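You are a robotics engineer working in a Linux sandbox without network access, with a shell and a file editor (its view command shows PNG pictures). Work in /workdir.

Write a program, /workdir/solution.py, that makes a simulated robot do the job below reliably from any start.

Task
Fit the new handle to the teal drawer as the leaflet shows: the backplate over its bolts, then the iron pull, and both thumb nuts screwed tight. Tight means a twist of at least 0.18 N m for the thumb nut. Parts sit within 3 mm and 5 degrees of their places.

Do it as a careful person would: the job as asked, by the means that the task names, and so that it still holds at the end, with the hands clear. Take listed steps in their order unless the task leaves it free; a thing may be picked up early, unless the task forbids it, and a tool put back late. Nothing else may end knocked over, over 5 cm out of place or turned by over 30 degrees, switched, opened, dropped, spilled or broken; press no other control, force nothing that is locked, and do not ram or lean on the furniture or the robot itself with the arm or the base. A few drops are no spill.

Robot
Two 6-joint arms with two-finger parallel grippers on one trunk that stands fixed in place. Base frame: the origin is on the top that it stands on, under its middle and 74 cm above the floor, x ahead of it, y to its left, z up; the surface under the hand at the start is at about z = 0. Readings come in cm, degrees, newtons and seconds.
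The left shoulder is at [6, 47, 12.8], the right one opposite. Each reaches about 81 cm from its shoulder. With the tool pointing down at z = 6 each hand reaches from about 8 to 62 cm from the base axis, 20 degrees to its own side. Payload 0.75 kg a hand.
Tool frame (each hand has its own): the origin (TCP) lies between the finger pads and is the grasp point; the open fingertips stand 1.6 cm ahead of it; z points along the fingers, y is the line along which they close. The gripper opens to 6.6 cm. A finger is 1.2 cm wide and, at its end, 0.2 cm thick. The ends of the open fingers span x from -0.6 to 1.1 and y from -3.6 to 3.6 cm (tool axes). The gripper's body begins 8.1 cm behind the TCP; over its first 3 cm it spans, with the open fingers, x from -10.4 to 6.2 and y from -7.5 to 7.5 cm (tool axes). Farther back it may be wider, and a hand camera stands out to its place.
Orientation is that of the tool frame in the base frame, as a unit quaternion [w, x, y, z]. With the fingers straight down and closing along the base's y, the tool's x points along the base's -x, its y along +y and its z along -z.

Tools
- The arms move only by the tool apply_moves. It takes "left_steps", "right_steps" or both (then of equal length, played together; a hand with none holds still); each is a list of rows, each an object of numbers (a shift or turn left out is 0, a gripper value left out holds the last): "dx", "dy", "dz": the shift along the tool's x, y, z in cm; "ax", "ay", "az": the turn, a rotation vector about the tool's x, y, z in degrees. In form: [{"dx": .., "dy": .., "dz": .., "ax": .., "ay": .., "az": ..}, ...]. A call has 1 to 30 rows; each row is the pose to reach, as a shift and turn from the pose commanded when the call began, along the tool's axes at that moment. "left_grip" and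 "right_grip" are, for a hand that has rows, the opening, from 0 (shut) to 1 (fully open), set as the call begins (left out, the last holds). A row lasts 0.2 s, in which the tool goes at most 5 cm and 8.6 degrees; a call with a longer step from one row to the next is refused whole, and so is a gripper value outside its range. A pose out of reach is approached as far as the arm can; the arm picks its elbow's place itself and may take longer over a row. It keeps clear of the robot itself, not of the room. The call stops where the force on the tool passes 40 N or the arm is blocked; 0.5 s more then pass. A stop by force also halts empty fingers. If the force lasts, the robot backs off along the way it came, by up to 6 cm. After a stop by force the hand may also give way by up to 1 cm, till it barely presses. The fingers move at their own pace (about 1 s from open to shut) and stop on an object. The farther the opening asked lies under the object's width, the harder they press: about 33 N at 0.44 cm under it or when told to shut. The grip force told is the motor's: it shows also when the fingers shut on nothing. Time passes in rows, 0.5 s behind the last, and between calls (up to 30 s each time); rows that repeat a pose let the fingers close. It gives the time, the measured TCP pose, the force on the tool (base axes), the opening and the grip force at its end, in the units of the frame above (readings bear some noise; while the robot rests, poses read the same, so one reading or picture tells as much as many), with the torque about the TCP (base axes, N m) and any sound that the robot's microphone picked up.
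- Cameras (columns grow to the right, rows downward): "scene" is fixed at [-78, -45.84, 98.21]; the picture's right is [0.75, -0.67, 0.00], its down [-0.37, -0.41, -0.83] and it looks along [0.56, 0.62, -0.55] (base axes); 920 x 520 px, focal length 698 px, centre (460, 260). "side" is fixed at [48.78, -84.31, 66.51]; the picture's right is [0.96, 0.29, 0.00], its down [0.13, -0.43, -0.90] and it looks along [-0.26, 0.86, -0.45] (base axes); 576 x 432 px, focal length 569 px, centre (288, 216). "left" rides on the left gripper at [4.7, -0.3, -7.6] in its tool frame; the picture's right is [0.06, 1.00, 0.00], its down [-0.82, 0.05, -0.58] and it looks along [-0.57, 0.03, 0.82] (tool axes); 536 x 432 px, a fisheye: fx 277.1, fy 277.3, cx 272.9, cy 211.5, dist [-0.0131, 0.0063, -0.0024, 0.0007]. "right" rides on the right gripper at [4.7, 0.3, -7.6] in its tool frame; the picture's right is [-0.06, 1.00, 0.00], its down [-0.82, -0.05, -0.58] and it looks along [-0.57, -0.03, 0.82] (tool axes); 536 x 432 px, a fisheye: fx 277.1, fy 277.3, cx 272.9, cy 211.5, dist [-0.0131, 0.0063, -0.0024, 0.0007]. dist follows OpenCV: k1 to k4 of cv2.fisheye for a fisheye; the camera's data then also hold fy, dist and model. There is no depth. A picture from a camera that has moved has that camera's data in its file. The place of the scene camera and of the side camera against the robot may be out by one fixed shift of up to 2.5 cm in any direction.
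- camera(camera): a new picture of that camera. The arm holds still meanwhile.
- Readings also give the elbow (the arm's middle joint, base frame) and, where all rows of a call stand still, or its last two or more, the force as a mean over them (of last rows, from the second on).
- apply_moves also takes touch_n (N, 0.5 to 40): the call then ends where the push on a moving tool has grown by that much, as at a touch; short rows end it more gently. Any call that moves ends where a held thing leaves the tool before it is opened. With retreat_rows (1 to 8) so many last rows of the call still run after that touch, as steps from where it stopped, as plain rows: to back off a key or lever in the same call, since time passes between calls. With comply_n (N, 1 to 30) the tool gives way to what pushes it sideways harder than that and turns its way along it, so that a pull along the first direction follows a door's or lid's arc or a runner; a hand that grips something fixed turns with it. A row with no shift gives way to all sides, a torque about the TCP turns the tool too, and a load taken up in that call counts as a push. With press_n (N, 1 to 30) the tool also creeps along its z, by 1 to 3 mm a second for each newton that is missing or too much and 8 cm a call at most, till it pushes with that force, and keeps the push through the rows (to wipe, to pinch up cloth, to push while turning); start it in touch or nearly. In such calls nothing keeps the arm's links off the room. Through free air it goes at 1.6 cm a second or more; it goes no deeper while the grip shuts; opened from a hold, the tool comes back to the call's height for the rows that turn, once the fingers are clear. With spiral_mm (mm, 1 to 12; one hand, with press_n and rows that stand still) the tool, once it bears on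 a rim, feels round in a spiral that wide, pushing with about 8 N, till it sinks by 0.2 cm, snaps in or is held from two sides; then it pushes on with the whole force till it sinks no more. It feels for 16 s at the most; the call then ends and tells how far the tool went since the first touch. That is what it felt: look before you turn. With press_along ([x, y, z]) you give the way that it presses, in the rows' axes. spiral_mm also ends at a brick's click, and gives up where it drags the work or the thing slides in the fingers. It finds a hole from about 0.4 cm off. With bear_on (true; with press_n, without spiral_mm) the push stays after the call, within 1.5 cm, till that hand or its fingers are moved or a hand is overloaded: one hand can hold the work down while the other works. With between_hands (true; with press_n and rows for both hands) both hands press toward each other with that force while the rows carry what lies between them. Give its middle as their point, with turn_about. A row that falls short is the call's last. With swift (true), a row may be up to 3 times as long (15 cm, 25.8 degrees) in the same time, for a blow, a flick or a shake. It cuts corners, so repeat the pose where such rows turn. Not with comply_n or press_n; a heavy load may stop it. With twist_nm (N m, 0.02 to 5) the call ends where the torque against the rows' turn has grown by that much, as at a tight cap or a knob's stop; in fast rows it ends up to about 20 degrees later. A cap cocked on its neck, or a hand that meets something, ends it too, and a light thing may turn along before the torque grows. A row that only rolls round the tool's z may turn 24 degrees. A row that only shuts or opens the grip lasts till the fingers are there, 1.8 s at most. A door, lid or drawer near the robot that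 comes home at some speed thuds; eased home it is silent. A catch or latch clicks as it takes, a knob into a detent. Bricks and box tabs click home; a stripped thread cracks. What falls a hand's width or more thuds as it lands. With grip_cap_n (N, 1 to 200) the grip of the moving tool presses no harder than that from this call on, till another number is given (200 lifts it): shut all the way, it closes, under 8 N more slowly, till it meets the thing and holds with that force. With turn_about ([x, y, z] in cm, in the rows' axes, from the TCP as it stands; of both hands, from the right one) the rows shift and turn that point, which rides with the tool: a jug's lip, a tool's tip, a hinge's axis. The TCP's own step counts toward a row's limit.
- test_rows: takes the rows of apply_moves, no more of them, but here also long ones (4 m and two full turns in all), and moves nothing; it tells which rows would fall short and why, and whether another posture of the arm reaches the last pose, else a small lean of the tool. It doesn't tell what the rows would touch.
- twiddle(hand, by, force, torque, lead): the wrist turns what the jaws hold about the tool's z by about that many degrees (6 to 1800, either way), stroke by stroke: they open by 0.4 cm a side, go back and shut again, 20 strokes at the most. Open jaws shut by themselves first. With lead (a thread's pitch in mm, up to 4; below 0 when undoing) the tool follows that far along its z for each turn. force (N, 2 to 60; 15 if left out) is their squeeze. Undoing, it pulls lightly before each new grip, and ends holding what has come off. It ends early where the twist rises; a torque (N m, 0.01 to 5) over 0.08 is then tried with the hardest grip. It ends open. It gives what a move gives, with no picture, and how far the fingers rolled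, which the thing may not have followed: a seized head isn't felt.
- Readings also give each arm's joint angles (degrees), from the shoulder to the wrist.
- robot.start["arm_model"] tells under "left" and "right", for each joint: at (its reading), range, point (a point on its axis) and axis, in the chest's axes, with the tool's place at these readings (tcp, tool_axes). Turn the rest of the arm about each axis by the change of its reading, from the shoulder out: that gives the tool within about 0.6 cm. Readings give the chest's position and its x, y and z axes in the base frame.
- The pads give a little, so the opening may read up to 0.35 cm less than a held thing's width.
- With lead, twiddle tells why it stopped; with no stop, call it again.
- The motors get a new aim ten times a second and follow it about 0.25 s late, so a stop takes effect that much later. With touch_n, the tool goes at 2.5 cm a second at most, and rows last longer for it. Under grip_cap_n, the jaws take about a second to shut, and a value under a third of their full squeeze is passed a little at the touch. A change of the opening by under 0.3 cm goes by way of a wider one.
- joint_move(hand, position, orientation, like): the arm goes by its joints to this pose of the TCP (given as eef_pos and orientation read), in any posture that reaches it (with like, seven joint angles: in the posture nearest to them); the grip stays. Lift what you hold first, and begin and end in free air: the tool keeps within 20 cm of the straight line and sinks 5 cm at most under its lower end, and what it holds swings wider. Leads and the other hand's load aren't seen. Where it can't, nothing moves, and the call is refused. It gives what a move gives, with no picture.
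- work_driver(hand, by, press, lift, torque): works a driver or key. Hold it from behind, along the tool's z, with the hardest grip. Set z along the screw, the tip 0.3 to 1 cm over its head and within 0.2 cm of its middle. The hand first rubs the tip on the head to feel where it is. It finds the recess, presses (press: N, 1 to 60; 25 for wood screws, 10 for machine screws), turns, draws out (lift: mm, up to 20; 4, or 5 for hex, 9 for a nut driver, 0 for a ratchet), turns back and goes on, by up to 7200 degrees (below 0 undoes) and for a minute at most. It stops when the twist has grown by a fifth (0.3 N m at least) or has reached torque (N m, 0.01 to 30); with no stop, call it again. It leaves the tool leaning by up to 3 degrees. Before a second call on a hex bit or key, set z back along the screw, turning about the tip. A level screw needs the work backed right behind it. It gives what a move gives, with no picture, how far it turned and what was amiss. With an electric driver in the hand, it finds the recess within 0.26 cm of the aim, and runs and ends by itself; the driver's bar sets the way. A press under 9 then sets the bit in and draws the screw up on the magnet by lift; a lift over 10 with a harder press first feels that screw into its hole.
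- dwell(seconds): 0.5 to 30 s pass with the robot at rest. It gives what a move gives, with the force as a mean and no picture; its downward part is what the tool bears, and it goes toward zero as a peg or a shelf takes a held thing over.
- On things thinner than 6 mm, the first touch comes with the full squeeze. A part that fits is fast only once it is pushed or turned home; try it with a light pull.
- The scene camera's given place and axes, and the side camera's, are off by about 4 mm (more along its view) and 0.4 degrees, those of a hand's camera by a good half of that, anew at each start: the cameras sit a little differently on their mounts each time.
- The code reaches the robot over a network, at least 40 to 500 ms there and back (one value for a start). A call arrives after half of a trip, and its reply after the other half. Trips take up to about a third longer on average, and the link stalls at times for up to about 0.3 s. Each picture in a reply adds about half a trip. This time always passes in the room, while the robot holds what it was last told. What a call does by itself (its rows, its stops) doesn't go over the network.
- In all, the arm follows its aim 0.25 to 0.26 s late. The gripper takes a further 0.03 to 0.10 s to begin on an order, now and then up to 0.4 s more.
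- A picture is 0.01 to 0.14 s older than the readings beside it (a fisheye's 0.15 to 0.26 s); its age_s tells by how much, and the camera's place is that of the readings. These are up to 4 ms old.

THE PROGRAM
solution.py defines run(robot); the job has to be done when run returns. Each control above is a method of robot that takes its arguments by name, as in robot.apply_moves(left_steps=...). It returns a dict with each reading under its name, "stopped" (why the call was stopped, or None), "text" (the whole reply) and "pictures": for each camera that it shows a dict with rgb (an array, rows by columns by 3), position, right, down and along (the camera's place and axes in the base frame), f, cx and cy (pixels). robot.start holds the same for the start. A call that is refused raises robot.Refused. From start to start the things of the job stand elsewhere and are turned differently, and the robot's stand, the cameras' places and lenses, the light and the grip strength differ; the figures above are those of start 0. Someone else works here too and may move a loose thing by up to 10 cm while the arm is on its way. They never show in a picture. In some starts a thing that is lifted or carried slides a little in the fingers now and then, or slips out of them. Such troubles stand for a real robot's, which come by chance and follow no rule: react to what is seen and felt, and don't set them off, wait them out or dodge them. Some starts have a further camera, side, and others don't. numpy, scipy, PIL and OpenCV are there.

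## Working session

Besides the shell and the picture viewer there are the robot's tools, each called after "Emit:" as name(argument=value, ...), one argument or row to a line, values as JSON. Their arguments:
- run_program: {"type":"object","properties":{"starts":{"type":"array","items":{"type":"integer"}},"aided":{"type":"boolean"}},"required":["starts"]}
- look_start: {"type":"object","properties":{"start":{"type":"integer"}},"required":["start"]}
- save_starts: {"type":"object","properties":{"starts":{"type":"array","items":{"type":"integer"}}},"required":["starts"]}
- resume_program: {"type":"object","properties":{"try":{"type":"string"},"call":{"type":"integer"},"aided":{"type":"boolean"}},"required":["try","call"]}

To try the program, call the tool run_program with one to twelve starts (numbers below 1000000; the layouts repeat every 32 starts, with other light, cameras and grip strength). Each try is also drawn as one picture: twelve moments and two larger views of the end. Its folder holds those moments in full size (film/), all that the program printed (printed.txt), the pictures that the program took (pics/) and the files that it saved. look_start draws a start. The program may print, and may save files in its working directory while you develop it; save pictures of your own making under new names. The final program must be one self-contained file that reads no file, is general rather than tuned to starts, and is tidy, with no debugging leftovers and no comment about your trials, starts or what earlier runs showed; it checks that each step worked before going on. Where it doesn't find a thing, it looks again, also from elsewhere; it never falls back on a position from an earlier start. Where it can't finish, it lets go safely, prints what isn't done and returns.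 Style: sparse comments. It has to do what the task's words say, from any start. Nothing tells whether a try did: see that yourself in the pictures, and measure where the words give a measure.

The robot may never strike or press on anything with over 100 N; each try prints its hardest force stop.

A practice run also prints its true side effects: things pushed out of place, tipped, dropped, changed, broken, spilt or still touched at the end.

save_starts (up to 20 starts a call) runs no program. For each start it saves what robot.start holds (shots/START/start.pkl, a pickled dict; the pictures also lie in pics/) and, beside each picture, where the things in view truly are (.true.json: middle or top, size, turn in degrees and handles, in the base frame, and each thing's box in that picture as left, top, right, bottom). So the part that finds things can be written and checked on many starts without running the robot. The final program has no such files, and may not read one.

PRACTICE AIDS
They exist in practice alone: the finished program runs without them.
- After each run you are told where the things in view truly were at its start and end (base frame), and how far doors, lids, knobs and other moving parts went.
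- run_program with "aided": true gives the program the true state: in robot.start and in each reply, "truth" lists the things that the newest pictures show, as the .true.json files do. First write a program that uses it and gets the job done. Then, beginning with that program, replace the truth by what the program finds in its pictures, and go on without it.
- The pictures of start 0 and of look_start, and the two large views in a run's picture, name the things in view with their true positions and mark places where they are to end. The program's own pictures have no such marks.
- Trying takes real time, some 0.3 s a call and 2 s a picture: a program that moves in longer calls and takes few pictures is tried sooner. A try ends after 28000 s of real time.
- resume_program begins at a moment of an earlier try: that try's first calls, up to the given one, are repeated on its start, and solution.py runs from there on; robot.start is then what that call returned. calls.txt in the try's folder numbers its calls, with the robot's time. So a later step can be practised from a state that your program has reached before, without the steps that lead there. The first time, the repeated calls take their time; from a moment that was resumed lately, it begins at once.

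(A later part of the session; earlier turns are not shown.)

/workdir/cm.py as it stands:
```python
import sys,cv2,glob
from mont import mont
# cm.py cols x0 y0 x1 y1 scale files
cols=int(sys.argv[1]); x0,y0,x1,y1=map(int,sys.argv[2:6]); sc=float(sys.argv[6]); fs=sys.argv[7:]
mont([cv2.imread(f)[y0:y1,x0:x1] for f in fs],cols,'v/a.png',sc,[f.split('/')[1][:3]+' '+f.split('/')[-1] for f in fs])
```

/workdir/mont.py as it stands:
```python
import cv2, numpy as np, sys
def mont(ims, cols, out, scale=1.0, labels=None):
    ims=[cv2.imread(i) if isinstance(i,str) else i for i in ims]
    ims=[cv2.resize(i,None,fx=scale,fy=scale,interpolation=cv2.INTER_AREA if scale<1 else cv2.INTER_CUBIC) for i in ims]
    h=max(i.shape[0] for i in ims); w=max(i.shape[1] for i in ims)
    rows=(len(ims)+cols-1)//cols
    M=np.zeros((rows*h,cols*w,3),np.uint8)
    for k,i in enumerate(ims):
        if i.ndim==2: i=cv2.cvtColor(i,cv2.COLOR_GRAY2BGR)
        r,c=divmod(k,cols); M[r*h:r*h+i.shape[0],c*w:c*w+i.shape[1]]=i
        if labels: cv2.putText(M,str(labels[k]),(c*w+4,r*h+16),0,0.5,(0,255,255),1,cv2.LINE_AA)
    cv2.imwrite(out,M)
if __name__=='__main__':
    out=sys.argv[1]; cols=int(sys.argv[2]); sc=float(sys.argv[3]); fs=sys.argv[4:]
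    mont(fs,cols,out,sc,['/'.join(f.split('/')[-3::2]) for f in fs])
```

Emit:
run_program(
  starts=[32,59,33,36,40,44],
  aided=true,
)

```text
start 32: the program ran to its end; ended at 1047 s after 489 calls; force stops 0; side effects: dp nut0 was dropped, not set down; dp nut1 was dropped, not set down; dp pull was dropped, not set down; picture: runs/032_start32/film.png
truly, at the start (base frame, cm): painted drawer middle [19.6, 13.5, 8.5], turned 73.0 degrees; enamel backplate middle [24.9, 40.4, 1.6], turned 16.0 degrees; iron pull middle [37.6, 21.6, 2.0], turned 75.0 degrees; thumb nut middle [27.6, -17.7, 0.8], turned -36.0 degrees; thumb nut middle [41.9, -0.5, 0.8], turned 10.0 degrees; wooden rest middle [24.9, 40.4, 0.7], turned -74.0 degrees; covered button middle [31.7, -32.3, 2.1], turned 90.0 degrees; covered button middle [26.1, -32.3, 2.1], turned 90.0 degrees; padded ottoman lid middle [34.5, -60.0, 2.5], turned -90.0 degrees; covered button middle [37.3, -32.3, 2.1], turned 90.0 degrees; covered button middle [31.7, -26.7, 2.1], turned 90.0 degrees; button block middle [34.5, -29.5, 1.1], turned -90.0 degrees; covered button middle [26.1, -26.7, 2.1], turned 90.0 degrees; covered button middle [37.3, -26.7, 2.1], turned 90.0 degrees; covered button middle [42.9, -26.7, 2.1], turned 90.0 degrees; leaflet middle [61.9, -60.0, 13.3], turned -90.0 degrees
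truly, at the end (base frame, cm): painted drawer middle [19.5, 13.4, 8.5], turned 73.0 degrees; enamel backplate middle [19.6, 13.3, 15.2], turned -107.0 degrees; iron pull middle [19.5, 13.4, 17.4], turned -107.0 degrees; thumb nut middle [21.4, 25.1, 2.0], turned 174.0 degrees; thumb nut middle [17.2, 5.8, 17.3], turned -90.0 degrees; covered button middle [26.1, -32.3, 2.1], turned 90.0 degrees; covered button middle [31.7, -32.3, 2.1], turned 90.0 degrees; wooden rest middle [24.9, 40.4, 0.7], turned -74.0 degrees; covered button middle [37.3, -32.3, 2.1], turned 90.0 degrees; padded ottoman lid middle [34.5, -60.0, 2.5], turned -90.0 degrees; covered button middle [26.1, -26.7, 2.1], turned 90.0 degrees; covered button middle [31.7, -26.7, 2.1], turned 90.0 degrees; button block middle [34.5, -29.5, 1.1], turned -90.0 degrees; covered button middle [37.3, -26.7, 2.1], turned 90.0 degrees; covered button middle [42.9, -26.7, 2.1], turned 90.0 degrees; leaflet middle [61.9, -60.0, 13.3], turned -90.0 degrees

start 59: the program ran to its end; ended at 829 s after 455 calls; force stops 0; side effects: dp nut1 was dropped, not set down; dp pull was dropped, not set down; picture: runs/032_start59/film.png
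truly, at the start (base frame, cm): painted drawer middle [26.7, 11.7, 8.5], turned 4.0 degrees; enamel backplate middle [33.6, 48.9, 1.6], turned 23.0 degrees; iron pull middle [24.6, 23.4, 2.0], turned -175.0 degrees; thumb nut middle [42.6, 29.3, 0.8], turned -78.0 degrees; thumb nut middle [39.5, -4.8, 0.8], turned 51.0 degrees; padded ottoman lid middle [34.5, -50.0, 2.5], turned -90.0 degrees; wooden rest middle [33.6, 48.9, 0.7], turned -67.0 degrees; covered button middle [31.7, -22.3, 2.1], turned 90.0 degrees; covered button middle [26.1, -22.3, 2.1], turned 90.0 degrees; covered button middle [37.3, -22.3, 2.1], turned 90.0 degrees; leaflet middle [61.9, -50.0, 13.3], turned -90.0 degrees; button block middle [34.5, -19.5, 1.1], turned -90.0 degrees; covered button middle [31.7, -16.7, 2.1], turned 90.0 degrees; covered button middle [26.1, -16.7, 2.1], turned 90.0 degrees; covered button middle [37.3, -16.7, 2.1], turned 90.0 degrees; covered button middle [42.9, -16.7, 2.1], turned 90.0 degrees
truly, at the end (base frame, cm): painted drawer middle [26.7, 11.7, 8.5], turned 4.0 degrees; enamel backplate middle [26.8, 11.7, 15.2], turned 4.0 degrees; iron pull middle [26.8, 11.6, 17.4], turned -176.0 degrees; thumb nut middle [34.7, 12.3, 17.3], turned -84.0 degrees; thumb nut middle [18.7, 11.1, 17.3], turned 30.0 degrees; padded ottoman lid middle [34.5, -50.0, 2.5], turned -90.0 degrees; wooden rest middle [33.6, 48.9, 0.7], turned -67.0 degrees; covered button middle [26.1, -22.3, 2.1], turned 90.0 degrees; covered button middle [31.7, -22.3, 2.1], turned 90.0 degrees; covered button middle [37.3, -22.3, 2.1], turned 90.0 degrees; button block middle [34.5, -19.5, 1.1], turned -90.0 degrees; covered button middle [26.1, -16.7, 2.1], turned 90.0 degrees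; covered button middle [31.7, -16.7, 2.1], turned 90.0 degrees; leaflet middle [61.9, -50.0, 13.3], turned -90.0 degrees; covered button middle [37.3, -16.7, 2.1], turned 90.0 degrees; covered button middle [42.9, -16.7, 2.1], turned 90.0 degrees

start 33: the program ran to its end; ended at 622 s after 309 calls; force stops 0; side effects: dp nut1 was dropped, not set down; dp pull was dropped, not set down; dp nut0 was dropped, not set down; picture: runs/032_start33/film.png
truly, at the start (base frame, cm): painted drawer middle [28.0, 10.1, 8.5], turned -169.0 degrees; enamel backplate middle [31.3, 25.8, 1.6], turned 4.0 degrees; iron pull middle [32.7, 36.5, 2.0], turned 174.0 degrees; thumb nut middle [30.3, -10.7, 0.8], turned 59.0 degrees; thumb nut middle [25.1, -21.3, 0.8], turned 149.0 degrees; wooden rest middle [31.3, 25.8, 0.7], turned -86.0 degrees; covered button middle [31.7, -42.3, 2.1], turned 90.0 degrees; covered button middle [26.1, -42.3, 2.1], turned 90.0 degrees; covered button middle [37.3, -42.3, 2.1], turned 90.0 degrees; covered button middle [31.7, -36.7, 2.1], turned 90.0 degrees; covered button middle [26.1, -36.7, 2.1], turned 90.0 degrees; covered button middle [37.3, -36.7, 2.1], turned 90.0 degrees; button block middle [34.5, -39.5, 1.1], turned -90.0 degrees; covered button middle [42.9, -36.7, 2.1], turned 90.0 degrees; padded ottoman lid middle [34.5, -70.0, 2.5], turned -90.0 degrees
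truly, at the end (base frame, cm): painted drawer middle [28.0, 10.1, 8.5], turned -169.0 degrees; enamel backplate middle [28.1, 10.2, 15.2], turned 11.0 degrees; iron pull middle [28.0, 10.2, 17.4], turned 11.0 degrees; thumb nut middle [20.2, 8.6, 17.3], turned 59.0 degrees; thumb nut middle [35.9, 11.6, 17.3], turned -91.0 degrees; covered button middle [26.1, -42.3, 2.1], turned 90.0 degrees; covered button middle [31.7, -42.3, 2.1], turned 90.0 degrees; covered button middle [26.1, -36.7, 2.1], turned 90.0 degrees; covered button middle [31.7, -36.7, 2.1], turned 90.0 degrees; covered button middle [37.3, -42.3, 2.1], turned 90.0 degrees; covered button middle [37.3, -36.7, 2.1], turned 90.0 degrees; button block middle [34.5, -39.5, 1.1], turned -90.0 degrees; covered button middle [42.9, -36.7, 2.1], turned 90.0 degrees; wooden rest middle [31.3, 25.8, 0.7], turned -86.0 degrees; padded ottoman lid middle [34.5, -70.0, 2.5], turned -90.0 degrees

start 36: the program ran to its end; ended at 396 s after 257 calls; force stops 4, the hardest at 40 N; side effects: none; picture: runs/032_start36/film.png
truly, at the start (base frame, cm): painted drawer middle [31.0, 11.9, 8.5], turned -75.0 degrees; enamel backplate middle [40.3, 36.6, 1.6], turned 9.0 degrees; iron pull middle [23.4, 45.8, 2.0], turned -174.0 degrees; thumb nut middle [31.6, -14.8, 0.8], turned -94.0 degrees; thumb nut middle [15.5, 4.5, 0.8], turned -30.0 degrees; wooden rest middle [40.3, 36.6, 0.7], turned -81.0 degrees; covered button middle [31.7, -32.3, 2.1], turned 90.0 degrees; padded ottoman lid middle [34.5, -60.0, 2.5], turned -90.0 degrees; covered button middle [26.1, -32.3, 2.1], turned 90.0 degrees; covered button middle [37.3, -32.3, 2.1], turned 90.0 degrees; covered button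 middle [31.7, -26.7, 2.1], turned 90.0 degrees; button block middle [34.5, -29.5, 1.1], turned -90.0 degrees; covered button middle [26.1, -26.7, 2.1], turned 90.0 degrees; covered button middle [37.3, -26.7, 2.1], turned 90.0 degrees; covered button middle [42.9, -26.7, 2.1], turned 90.0 degrees; leaflet middle [61.9, -60.0, 13.3], turned -90.0 degrees
truly, at the end (base frame, cm): painted drawer middle [31.0, 11.9, 8.5], turned -75.0 degrees; enamel backplate middle [37.3, 34.9, 0.7], turned -96.0 degrees; iron pull middle [23.4, 45.8, 2.0], turned -174.0 degrees; thumb nut middle [31.6, -14.8, 0.8], turned -94.0 degrees; thumb nut middle [15.5, 4.5, 0.8], turned -30.0 degrees; covered button middle [31.7, -32.3, 2.1], turned 90.0 degrees; padded ottoman lid middle [34.5, -60.0, 2.5], turned -90.0 degrees; covered button middle [26.1, -32.3, 2.1], turned 90.0 degrees; covered button middle [37.3, -32.3, 2.1], turned 90.0 degrees; wooden rest middle [35.1, 35.7, 0.7], turned -81.0 degrees; covered button middle [31.7, -26.7, 2.1], turned 90.0 degrees; button block middle [34.5, -29.5, 1.1], turned -90.0 degrees; covered button middle [26.1, -26.7, 2.1], turned 90.0 degrees; covered button middle [37.3, -26.7, 2.1], turned 90.0 degrees; covered button middle [42.9, -26.7, 2.1], turned 90.0 degrees; leaflet middle [61.9, -60.0, 13.3], turned -90.0 degrees

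start 40: the program ran to its end; ended at 693 s after 419 calls; force stops 2, the hardest at 45 N; side effects: dp plate was dropped, not set down; dp nut0 was dropped, not set down; dp pull was dropped, not set down; picture: runs/032_start40/film.png
truly, at the start (base frame, cm): painted drawer middle [31.8, 10.0, 8.5], turned 77.0 degrees; enamel backplate middle [22.8, 38.4, 1.6], turned 10.0 degrees; iron pull middle [32.6, 52.0, 2.0], turned -142.0 degrees; thumb nut middle [34.9, -12.9, 0.8], turned 13.0 degrees; thumb nut middle [17.9, 13.6, 0.8], turned 177.0 degrees; wooden rest middle [22.8, 38.4, 0.7], turned -80.0 degrees; padded ottoman lid middle [34.5, -55.0, 2.5], turned -90.0 degrees; covered button middle [31.7, -27.3, 2.1], turned 90.0 degrees; covered button middle [26.1, -27.3, 2.1], turned 90.0 degrees; covered button middle [37.3, -27.3, 2.1], turned 90.0 degrees; button block middle [34.5, -24.5, 1.1], turned -90.0 degrees; covered button middle [31.7, -21.7, 2.1], turned 90.0 degrees; covered button middle [26.1, -21.7, 2.1], turned 90.0 degrees; leaflet middle [59.2, 17.4, 13.3], turned -95.0 degrees; covered button middle [37.3, -21.7, 2.1], turned 90.0 degrees; leaflet middle [61.9, -55.0, 13.3], turned -90.0 degrees
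truly, at the end (base frame, cm): painted drawer middle [31.8, 10.0, 8.5], turned 77.0 degrees; enamel backplate middle [31.9, 9.9, 15.2], turned -103.0 degrees; iron pull middle [31.8, 9.9, 17.4], turned -103.0 degrees; thumb nut middle [30.0, 2.2, 17.3], turned -67.0 degrees; thumb nut middle [33.6, 17.8, 17.3], turned -21.0 degrees; wooden rest middle [22.8, 38.4, 0.7], turned -80.0 degrees; padded ottoman lid middle [34.5, -55.0, 2.5], turned -90.0 degrees; covered button middle [26.1, -27.3, 2.1], turned 90.0 degrees; covered button middle [31.7, -27.3, 2.1], turned 90.0 degrees; covered button middle [37.3, -27.3, 2.1], turned 90.0 degrees; covered button middle [26.1, -21.7, 2.1], turned 90.0 degrees; covered button middle [31.7, -21.7, 2.1], turned 90.0 degrees; button block middle [34.5, -24.5, 1.1], turned -90.0 degrees; covered button middle [37.3, -21.7, 2.1], turned 90.0 degrees; covered button middle [42.9, -21.7, 2.1], turned 90.0 degrees; leaflet middle [61.9, -55.0, 13.3], turned -90.0 degrees

start 44: the program ran to its end; ended at 215 s after 125 calls; force stops 0; side effects: dp plate was dropped, not set down; dp pull was dropped, not set down; picture: runs/032_start44/film.png
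truly, at the start (base frame, cm): painted drawer middle [34.1, 6.7, 8.5], turned 95.0 degrees; enamel backplate middle [29.8, 30.2, 1.6], turned 6.0 degrees; iron pull middle [39.4, 45.7, 2.0], turned 175.0 degrees; thumb nut middle [10.5, -20.2, 0.8], turned 169.0 degrees; thumb nut middle [35.2, -19.3, 0.8], turned 155.0 degrees; wooden rest middle [29.8, 30.2, 0.7], turned -84.0 degrees; leaflet middle [56.3, 12.0, 13.3], turned -90.0 degrees; covered button middle [26.7, -31.7, 2.1], turned 90.0 degrees; covered button middle [32.3, -31.7, 2.1], turned 90.0 degrees; covered button middle [21.1, -31.7, 2.1], turned 90.0 degrees; covered button middle [37.9, -31.7, 2.1], turned 90.0 degrees; button block middle [29.5, -34.5, 1.1], turned -90.0 degrees; covered button middle [26.7, -37.3, 2.1], turned 90.0 degrees; covered button middle [32.3, -37.3, 2.1], turned 90.0 degrees; covered button middle [21.1, -37.3, 2.1], turned 90.0 degrees
truly, at the end (base frame, cm): painted drawer middle [34.1, 6.7, 8.5], turned 95.0 degrees; enamel backplate middle [34.2, 6.6, 15.2], turned -85.0 degrees; iron pull middle [43.0, 12.8, 0.9], turned -89.0 degrees; thumb nut middle [10.5, -20.2, 0.8], turned 169.0 degrees; thumb nut middle [35.2, -19.3, 0.8], turned 155.0 degrees; covered button middle [26.7, -37.3, 2.1], turned 90.0 degrees; covered button middle [21.1, -37.3, 2.1], turned 90.0 degrees; covered button middle [32.3, -37.3, 2.1], turned 90.0 degrees; covered button middle [26.7, -31.7, 2.1], turned 90.0 degrees; covered button middle [21.1, -31.7, 2.1], turned 90.0 degrees; covered button middle [32.3, -31.7, 2.1], turned 90.0 degrees; button block middle [29.5, -34.5, 1.1], turned -90.0 degrees; covered button middle [37.9, -31.7, 2.1], turned 90.0 degrees; wooden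 rest middle [29.8, 30.2, 0.7], turned -84.0 degrees; padded ottoman lid middle [29.5, -65.0, 2.5], turned -90.0 degrees; leaflet middle [56.9, -65.0, 13.3], turned -90.0 degrees
```

```bash
cd /workdir && f() { grep -v " drawer \| hole\|on bolt\|cand thumb\|Trying again" runs/032_start$1/notes.txt | cut -c1-170; }; f 36 | sed -n '/>> drop/,$p' | head -90
```

```text
25 >> drop 4.61 4.43
27 ^^^ the backplate is not in the fingers [([38.9, 27.6, 0.5], -84.0, 2)]
30   cand backplate 0.82 0.97 [38.7  28.56  0.13  0.29 -0.23 97.28]
30   cand backplate 0.66 0.64 [38.31 31.64  0.03  0.08 -0.07 97.29]
30   cand backplate 0.73 0.98 [38.71 28.51  0.22  0.88 -0.88 97.3 ]
30   cand backplate 0.6 0.6 [38.3  31.44  1.36  0.1  -0.07 97.29]
30   cand backplate 0.47 0.41 [ 33.43  18.54  14.96   0.06   0.02 107.85]
33  part backplate 0.95 [ 0.05 -0.02  0.05  0.06 -0.7   0.02]
33 plan backplate left [38.72 28.61  0.18  0.93 -0.7  97.29] [  2.29  -0.     1.63  54.13  -0.   171.67] 5.2
36  part backplate 0.96 [-0.07 -0.02 -0.05 -0.01 -0.4  -0.16]
39  part backplate 0.95 [-0.01 -0.04  0.01  0.03  0.08  0.02]
42  part backplate 1.17 [-0.27 -0.01 -0.02  0.02  0.03  0.  ]
44 grasped 3.9 [  0.92   0.    -2.67  54.    -0.1  171.56]
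44 way out [-0.21  1.65  2.5 ]
45 site [ 31.33  12.96  14.95   0.     0.01 105.94]
46   ! apply_moves stopped in row 12 (left hand): the held thing left the tool; the commanded pose is now the measured one
46 ^^^ the backplate is not in the fingers [([38.0, 31.4, 0.6], -79.0, 2)]
49   cand backplate 0.83 1.0 [ 37.7   32.45   0.     0.17  -0.13 102.06]
49   cand backplate 0.82 0.7 [ 37.06  35.43   0.01   0.04  -0.03 102.  ]
49   cand backplate 0.79 0.92 [ 37.62  32.73   1.36   0.13  -0.11 102.05]
49   cand backplate 0.74 0.69 [ 37.05  35.43   1.36   0.08  -0.07 102.01]
49   cand backplate 0.45 0.27 [ 31.91  23.55  14.96   0.06  -0.   108.03]
49   cand backplate 0.45 0.27 [ 30.76  27.07  14.96   0.03  -0.   108.06]
52  part backplate 0.93 [ 0.01  0.02  0.19  0.02 -0.51  0.12]
52 plan backplate left [ 37.68  32.46   0.19   0.64  -0.49 102.17] [ 0.79  0.    1.36  0.   24.    0.  ] 6.6
56  part backplate 0.98 [-0.2  -0.03  0.07  0.01 -0.13 -0.07]
59  part backplate 0.97 [ 0.01 -0.05  0.    0.03 -0.31  0.02]
62  part backplate 1.2 [ 0.01 -0.   -0.02  0.07 -0.21 -0.  ]
63 grasped 3.9 [ -0.14   0.    -1.52   0.05 -24.13   0.16]
63 way out [-0.24  1.14  2.77]
64 site [ 31.33  12.96  14.95  -0.01   0.   -74.06]
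65   ! apply_moves stopped in row 10 (left hand): the held thing left the tool; the commanded pose is now the measured one
65 ^^^ the backplate is not in the fingers [([41.9, 35.9, 0.7], -99.0, 0)]
69   cand backplate 0.8 0.98 [41.51 36.92  0.19  0.18 -0.18 82.07]
69   cand backplate 0.66 0.59 [41.94 39.79  0.   -0.02  0.01 82.01]
69   cand backplate 0.75 1.0 [41.48 36.95  0.41  0.83  1.16 81.98]
69   cand backplate 0.6 0.63 [40.92 34.08  1.36 -0.    0.03 82.03]
69   cand backplate 0.61 0.54 [ 32.96  19.81  14.95  -0.01   0.01 106.04]
69   cand backplate 0.6 0.41 [ 32.17  22.54  14.95  -0.01   0.01 106.  ]
72  part backplate 0.98 [-0.01 -0.02  0.15  0.18  0.28  0.04]
72 plan backplate left [41.52 36.91  0.34  0.13  0.18 82.11] [ -0.25   0.     1.28   0.    -0.   180.  ] 6.6
75  part backplate 0.97 [ 0.07 -0.08 -0.01  0.01 -0.07 -0.08]
78  part backplate 0.98 [-0.01 -0.06 -0.03  0.02  0.02 -0.08]
81  part backplate 1.2 [-0.09 -0.36 -0.07  0.02  0.07  0.08]
83 ^^^ the backplate is not in the fingers [([44.0, 35.2, 0.7], -98.0, 0)]
87   cand backplate 0.85 0.96 [43.56 36.25  0.19 -0.01  0.03 83.33]
87   cand backplate 0.71 0.44 [54.87 24.42 -0.01  0.    0.01  3.4 ]
87   cand backplate 0.75 1.0 [43.55 36.28  0.36 -0.19  0.39 83.31]
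87   cand backplate 0.65 0.43 [53.15 24.95  1.38 -0.    0.06  3.37]
90  part backplate 0.98 [ 0.07 -0.04  0.12  0.23  0.18  0.01]
90 plan backplate left [43.61 36.31  0.31  0.05  0.34 83.34] [ -0.25   0.     1.32   0.    -0.   180.  ] 6.6
93  part backplate 0.97 [ 0.03 -0.05 -0.02  0.01 -0.13 -0.06]
96  part backplate 0.97 [-0.05 -0.04 -0.02  0.02 -0.05 -0.03]
99  part backplate 1.2 [-0.06 -0.26 -0.06  0.04  0.    0.03]
101 ^^^ the backplate is not in the fingers [([42.1, 35.4, 0.7], -98.0, 0)]
105   cand backplate 0.87 0.96 [41.55 36.46  0.25 -0.03  0.01 83.12]
105   cand backplate 0.69 0.59 [41.86 39.35  0.01 -0.01  0.03 83.13]
105   cand backplate 0.75 1.0 [41.59 36.48  0.47 -0.72 -0.04 83.19]
105   cand backplate 0.6 0.36 [53.35 24.88  1.37 -0.01  0.07  3.49]
108  part backplate 0.98 [ 0.04 -0.09  0.11  0.21  0.21  0.05]
108 plan backplate left [41.65 36.48  0.35 -0.01  0.33 83.16] [ -0.25   0.     1.27   0.    -0.   180.  ] 6.6
111  part backplate 0.97 [ 0.07 -0.05 -0.01  0.01 -0.13 -0.05]
114  part backplate 0.98 [-0.03 -0.06 -0.04  0.02 -0.03 -0.02]
117  part backplate 1.2 [-0.07 -0.3  -0.06  0.04  0.01  0.02]
119 ^^^ the backplate is not in the fingers [([40.4, 35.6, 0.7], -98.0, 0)]
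123   cand backplate 0.83 0.96 [39.89 36.65  0.24 -0.05  0.03 82.88]
123   cand backplate 0.67 0.39 [55.34 24.46 -0.   -0.01 -0.    3.36]
123   cand backplate 0.76 1.0 [39.93 36.68  0.46 -0.72  0.1  82.97]
123   cand backplate 0.6 0.59 [39.83 34.67  1.36 -0.06  0.04 82.9 ]
126  part backplate 0.98 [ 0.   -0.07  0.1   0.22  0.15  0.1 ]
126 plan backplate left [39.96 36.65  0.34  0.02  0.32 82.98] [ -0.25   0.     1.28   0.    -0.   180.  ] 6.6
129  part backplate 0.97 [ 0.07 -0.1  -0.02  0.01 -0.02 -0.07]
132  part backplate 0.98 [-0.05 -0.02 -0.02  0.02 -0.02 -0.02]
135  part backplate 1.2 [-0.05 -0.34 -0.05  0.04 -0.07  0.11]
137 ^^^ the backplate is not in the fingers [([38.9, 35.7, 0.7], -99.0, 0)]
141   cand backplate 0.8 0.96 [38.4  36.69  0.26 -0.05  0.03 82.18]
141   cand backplate 0.69 0.53 [55.44 24.45  0.   -0.01 -0.01  3.51]
141   cand backplate 0.74 1.0 [38.44 36.72  0.48 -0.75 -0.04 82.24]
141   cand backplate 0.64 0.49 [53.09 24.94  1.37 -0.    0.08  3.53]
144  part backplate 0.99 [-0.01 -0.11  0.07  0.17 -0.    0.11]
144 plan backplate left [38.51 36.67  0.32  0.09  0.15 82.29] [ 0.25  0.    1.3   0.   -0.    0.  ] 6.6
147  part backplate 0.97 [-0.13 -0.05 -0.01  0.    0.15 -0.17]
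150  part backplate 0.97 [ 0.06 -0.03 -0.    0.01  0.25  0.  ]
153  part backplate 1.2 [ 0.03 -0.36 -0.04  0.03 -0.03  0.1 ]
155 ^^^ the backplate is not in the fingers [([37.4, 35.8, 0.7], -98.0, 0)]
159   cand backplate 0.84 0.95 [36.91 36.79  0.25 -0.04  0.03 82.86]
159   cand backplate 0.69 0.58 [54.28 24.36 -0.01 -0.    0.02  3.3 ]
159   cand backplate 0.75 1.0 [36.95 36.81  0.48 -0.65  0.1  82.93]
159   cand backplate 0.67 0.56 [53.01 24.93  1.37 -0.    0.09  3.24]
162  part backplate 0.96 [ 0.01 -0.07  0.11  0.01  0.05  0.07]
```

```bash
cd /workdir && R=runs/032_start36; python3 cm.py 3 0 0 804 648 0.6 $R/d015*part* $R/d033*part* $R/d042*part* $R/d052*part* $R/d072*part* $R/d081*part*; f() { grep -v " drawer \| hole\|on bolt\|cand \|Trying again" runs/032_start$1/notes.txt | cut -c1-170; }; f 36 | tail -22;  f 44 | sed -n '/backplate is fitted/,$p' | cut -c1-120 | head -30
```

```text
218  part backplate 0.96 [ 0.03 -0.04 -0.05  0.04 -0.07  0.07]
218 plan backplate left [35.7  36.6   0.47 -0.63  0.38 83.2 ] [ 0.25  0.    1.21  0.   -0.    0.  ] 6.6
221  part backplate 0.97 [-0.17 -0.08 -0.03  0.01  0.05 -0.16]
224  part backplate 0.97 [ 0.04  0.   -0.06  0.04 -0.07  0.1 ]
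227  part backplate 1.21 [-0.03 -0.46 -0.09  0.07 -0.23 -0.05]
229 ^^^ the backplate is not in the fingers [([34.9, 35.7, 0.7], -96.0, 0)]
236  part backplate 0.97 [-0.04 -0.05 -0.04  0.04 -0.01  0.06]
236 plan backplate left [34.51 36.57  0.48 -0.49  0.46 84.84] [ 1.85  0.    1.21  0.   -0.    0.  ] 6.6
239  part backplate 0.97 [-0.11 -0.05 -0.02  0.01  0.1  -0.04]
242  part backplate 0.97 [ 0.05 -0.03 -0.06  0.03 -0.03 -0.02]
245  part backplate 1.21 [-0.1  -0.53 -0.08  0.07 -0.11 -0.07]
246   ! apply_moves stopped in row 1 (left hand): the force on the tool passed its limit at 40 N (the readings are from after the stop); the commanded pose is now the mea
246 ^^^ stopped in row 1 (left hand): the force on the tool passed i [([36.1, 35.3, 0.7], -96.0, 0)]
246 plan backplate left [35.1  36.35  0.32 -0.37  0.5  84.72] [ 0.25  0.    1.3   0.   -0.    0.  ] 6.6
249  part backplate 0.97 [-0.11 -0.68 -0.01  0.02  0.07  0.07]
252  part backplate 0.97 [ 0.04 -0.04 -0.    0.05  0.01  0.02]
255  part backplate 1.2 [-0.16 -0.51 -0.03  0.05 -0.21  0.16]
256   ! apply_moves stopped in row 1 (left hand): the force on the tool passed its limit at 40 N (the readings are from after the stop); the commanded pose is now the mea
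256 ^^^ stopped in row 1 (left hand): the force on the tool passed i [([37.3, 34.9, 0.7], -96.0, 0)]
Stopped: the hands keep meeting something.
Not fitted: backplate, pull, thumb nut, thumb nut
cpu 34
The backplate is fitted.
61 plan pull left [ 39.33  46.06  -0.01   0.04  -0.01 176.18] [ -0.25   0.09   3.4    0.    37.42 176.07] 3.6
64  part pull 0.97 [-0.16 -0.15  0.04 -0.2   0.11  0.04]
67  part pull 0.98 [ 0.05 -0.01 -0.01  0.07  0.03 -0.06]
70  part pull 1.18 [ 0.05 -0.    0.01  0.06 -0.09  0.04]
71 grasped 1.36 [  -0.42   -1.3    -3.27   -0.32  -37.23 -176.1 ]
71 way out [-0.09 -1.22  2.74]
72 site [34.62  7.17 15.35  0.    0.   96.05]
72 >> drop 1.86 1.42
74 ^^^ the pull is not in the fingers [([43.0, 12.8, 0.9], -89.0, 99)]
82  part pull 0.8 [-0.12 -0.08  0.01  3.77  0.12 -1.02]
82 ^^^ no hand can get at the pull where it lies [([43.0, 12.8, 0.9], -89.0, 99)]
85  part pull 0.71 [ 0.02  0.02 -0.01  0.09  0.13 -0.05]
85 ^^^ no hand can get at the pull where it lies [([43.0, 12.8, 0.9], -89.0, 99)]
88  part pull 0.75 [ 0.02  0.    0.02  0.07  0.12 -0.03]
88 ^^^ no hand can get at the pull where it lies [([43.0, 12.8, 0.9], -89.0, 99)]
91  part pull 0.72 [-0.02  0.01  0.02  0.06 -0.2   0.02]
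91 ^^^ no hand can get at the pull where it lies [([43.0, 12.8, 0.9], -89.0, 99)]
94  part pull 0.7 [ 0.01  0.01 -0.02  0.09  0.08 -0.06]
94 ^^^ no hand can get at the pull where it lies [([43.0, 12.8, 0.9], -89.0, 99)]
97  part pull 0.73 [-0.    0.    0.01  0.12 -0.06 -0.03]
97 ^^^ no hand can get at the pull where it lies [([43.0, 12.8, 0.9], -89.0, 99)]
100  part pull 0.69 [-0.01 -0.01 -0.03  0.09  0.12 -0.04]
100 ^^^ no hand can get at the pull where it lies [([43.0, 12.8, 0.9], -89.0, 99)]
103  part pull 0.76 [ 0.03  0.02 -0.    0.05 -0.26  0.03]
103 ^^^ no hand can get at the pull where it lies [([43.0, 12.8, 0.9], -89.0, 99)]
106  part pull 0.72 [-0.01  0.01  0.    0.04 -0.07 -0.03]
106 ^^^ no hand can get at the pull where it lies [([43.0, 12.8, 0.9], -89.0, 99)]
109  part pull 0.74 [-0.   -0.01  0.    0.06  0.2  -0.08]
109 ^^^ no hand can get at the pull where it lies [([43.0, 12.8, 0.9], -89.0, 99)][ WARN:0@0.009] global loadsave.cpp:275 findDecoder imread_('runs/032_start36/d015*part*'): can't open/read file: check file path/integrity
Traceback (most recent call last):
  File "/workdir/cm.py", line 5, in <module>
    mont([cv2.imread(f)[y0:y1,x0:x1] for f in fs],cols,'v/a.png',sc,[f.split('/')[1][:3]+' '+f.split('/')[-1] for f in fs])
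          ~~~~~~~~~~~~~^^^^^^^^^^^^^
TypeError: 'NoneType' object is not subscriptable
```

View /workdir/v/a.png

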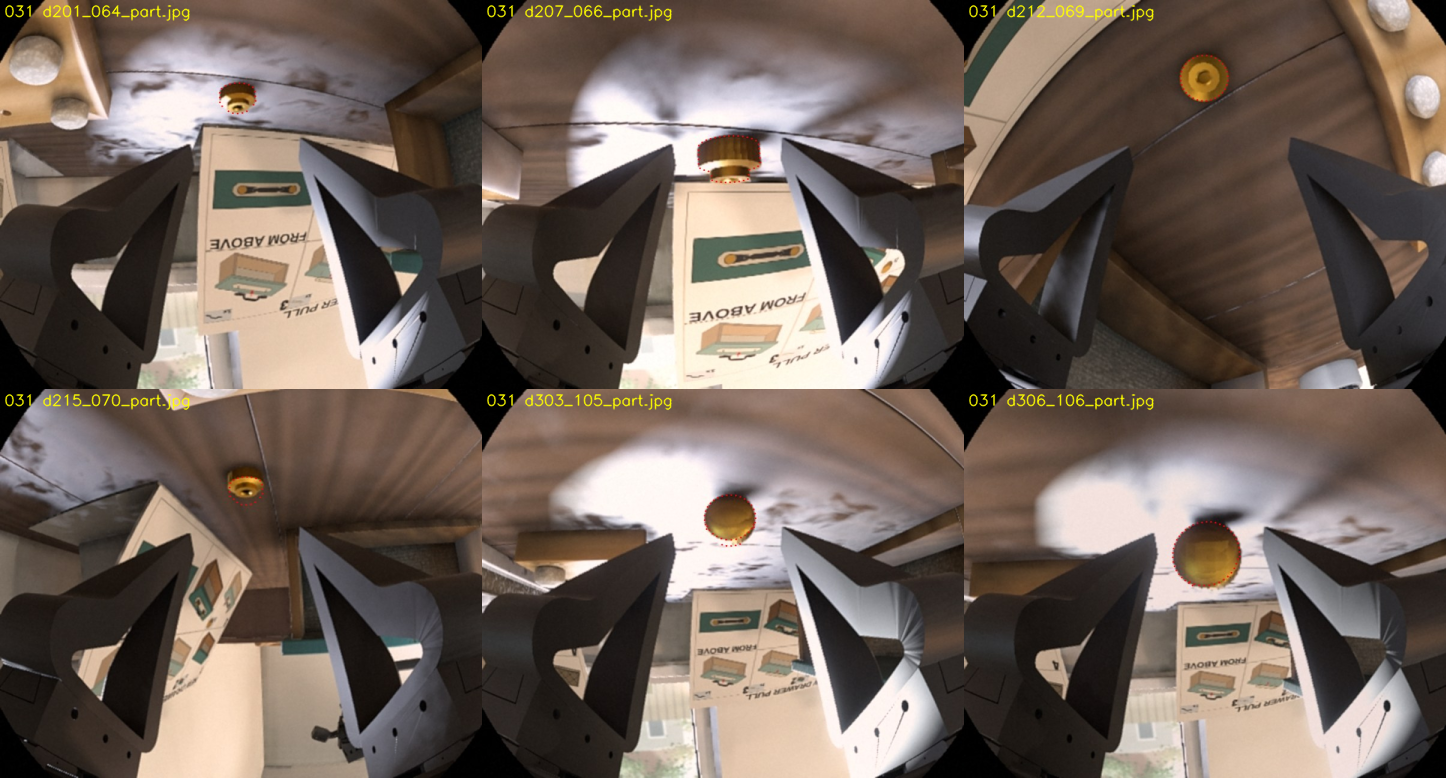

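```bash
cd /workdir && R=runs/032_start36; python3 cm.py 3 0 0 804 648 0.6 $(ls $R/d0*part* | head -1) $R/d033*part* $R/d042*part* $R/d052*part* $R/d072*part* $R/d081*part*
```

```text
(no output)
```

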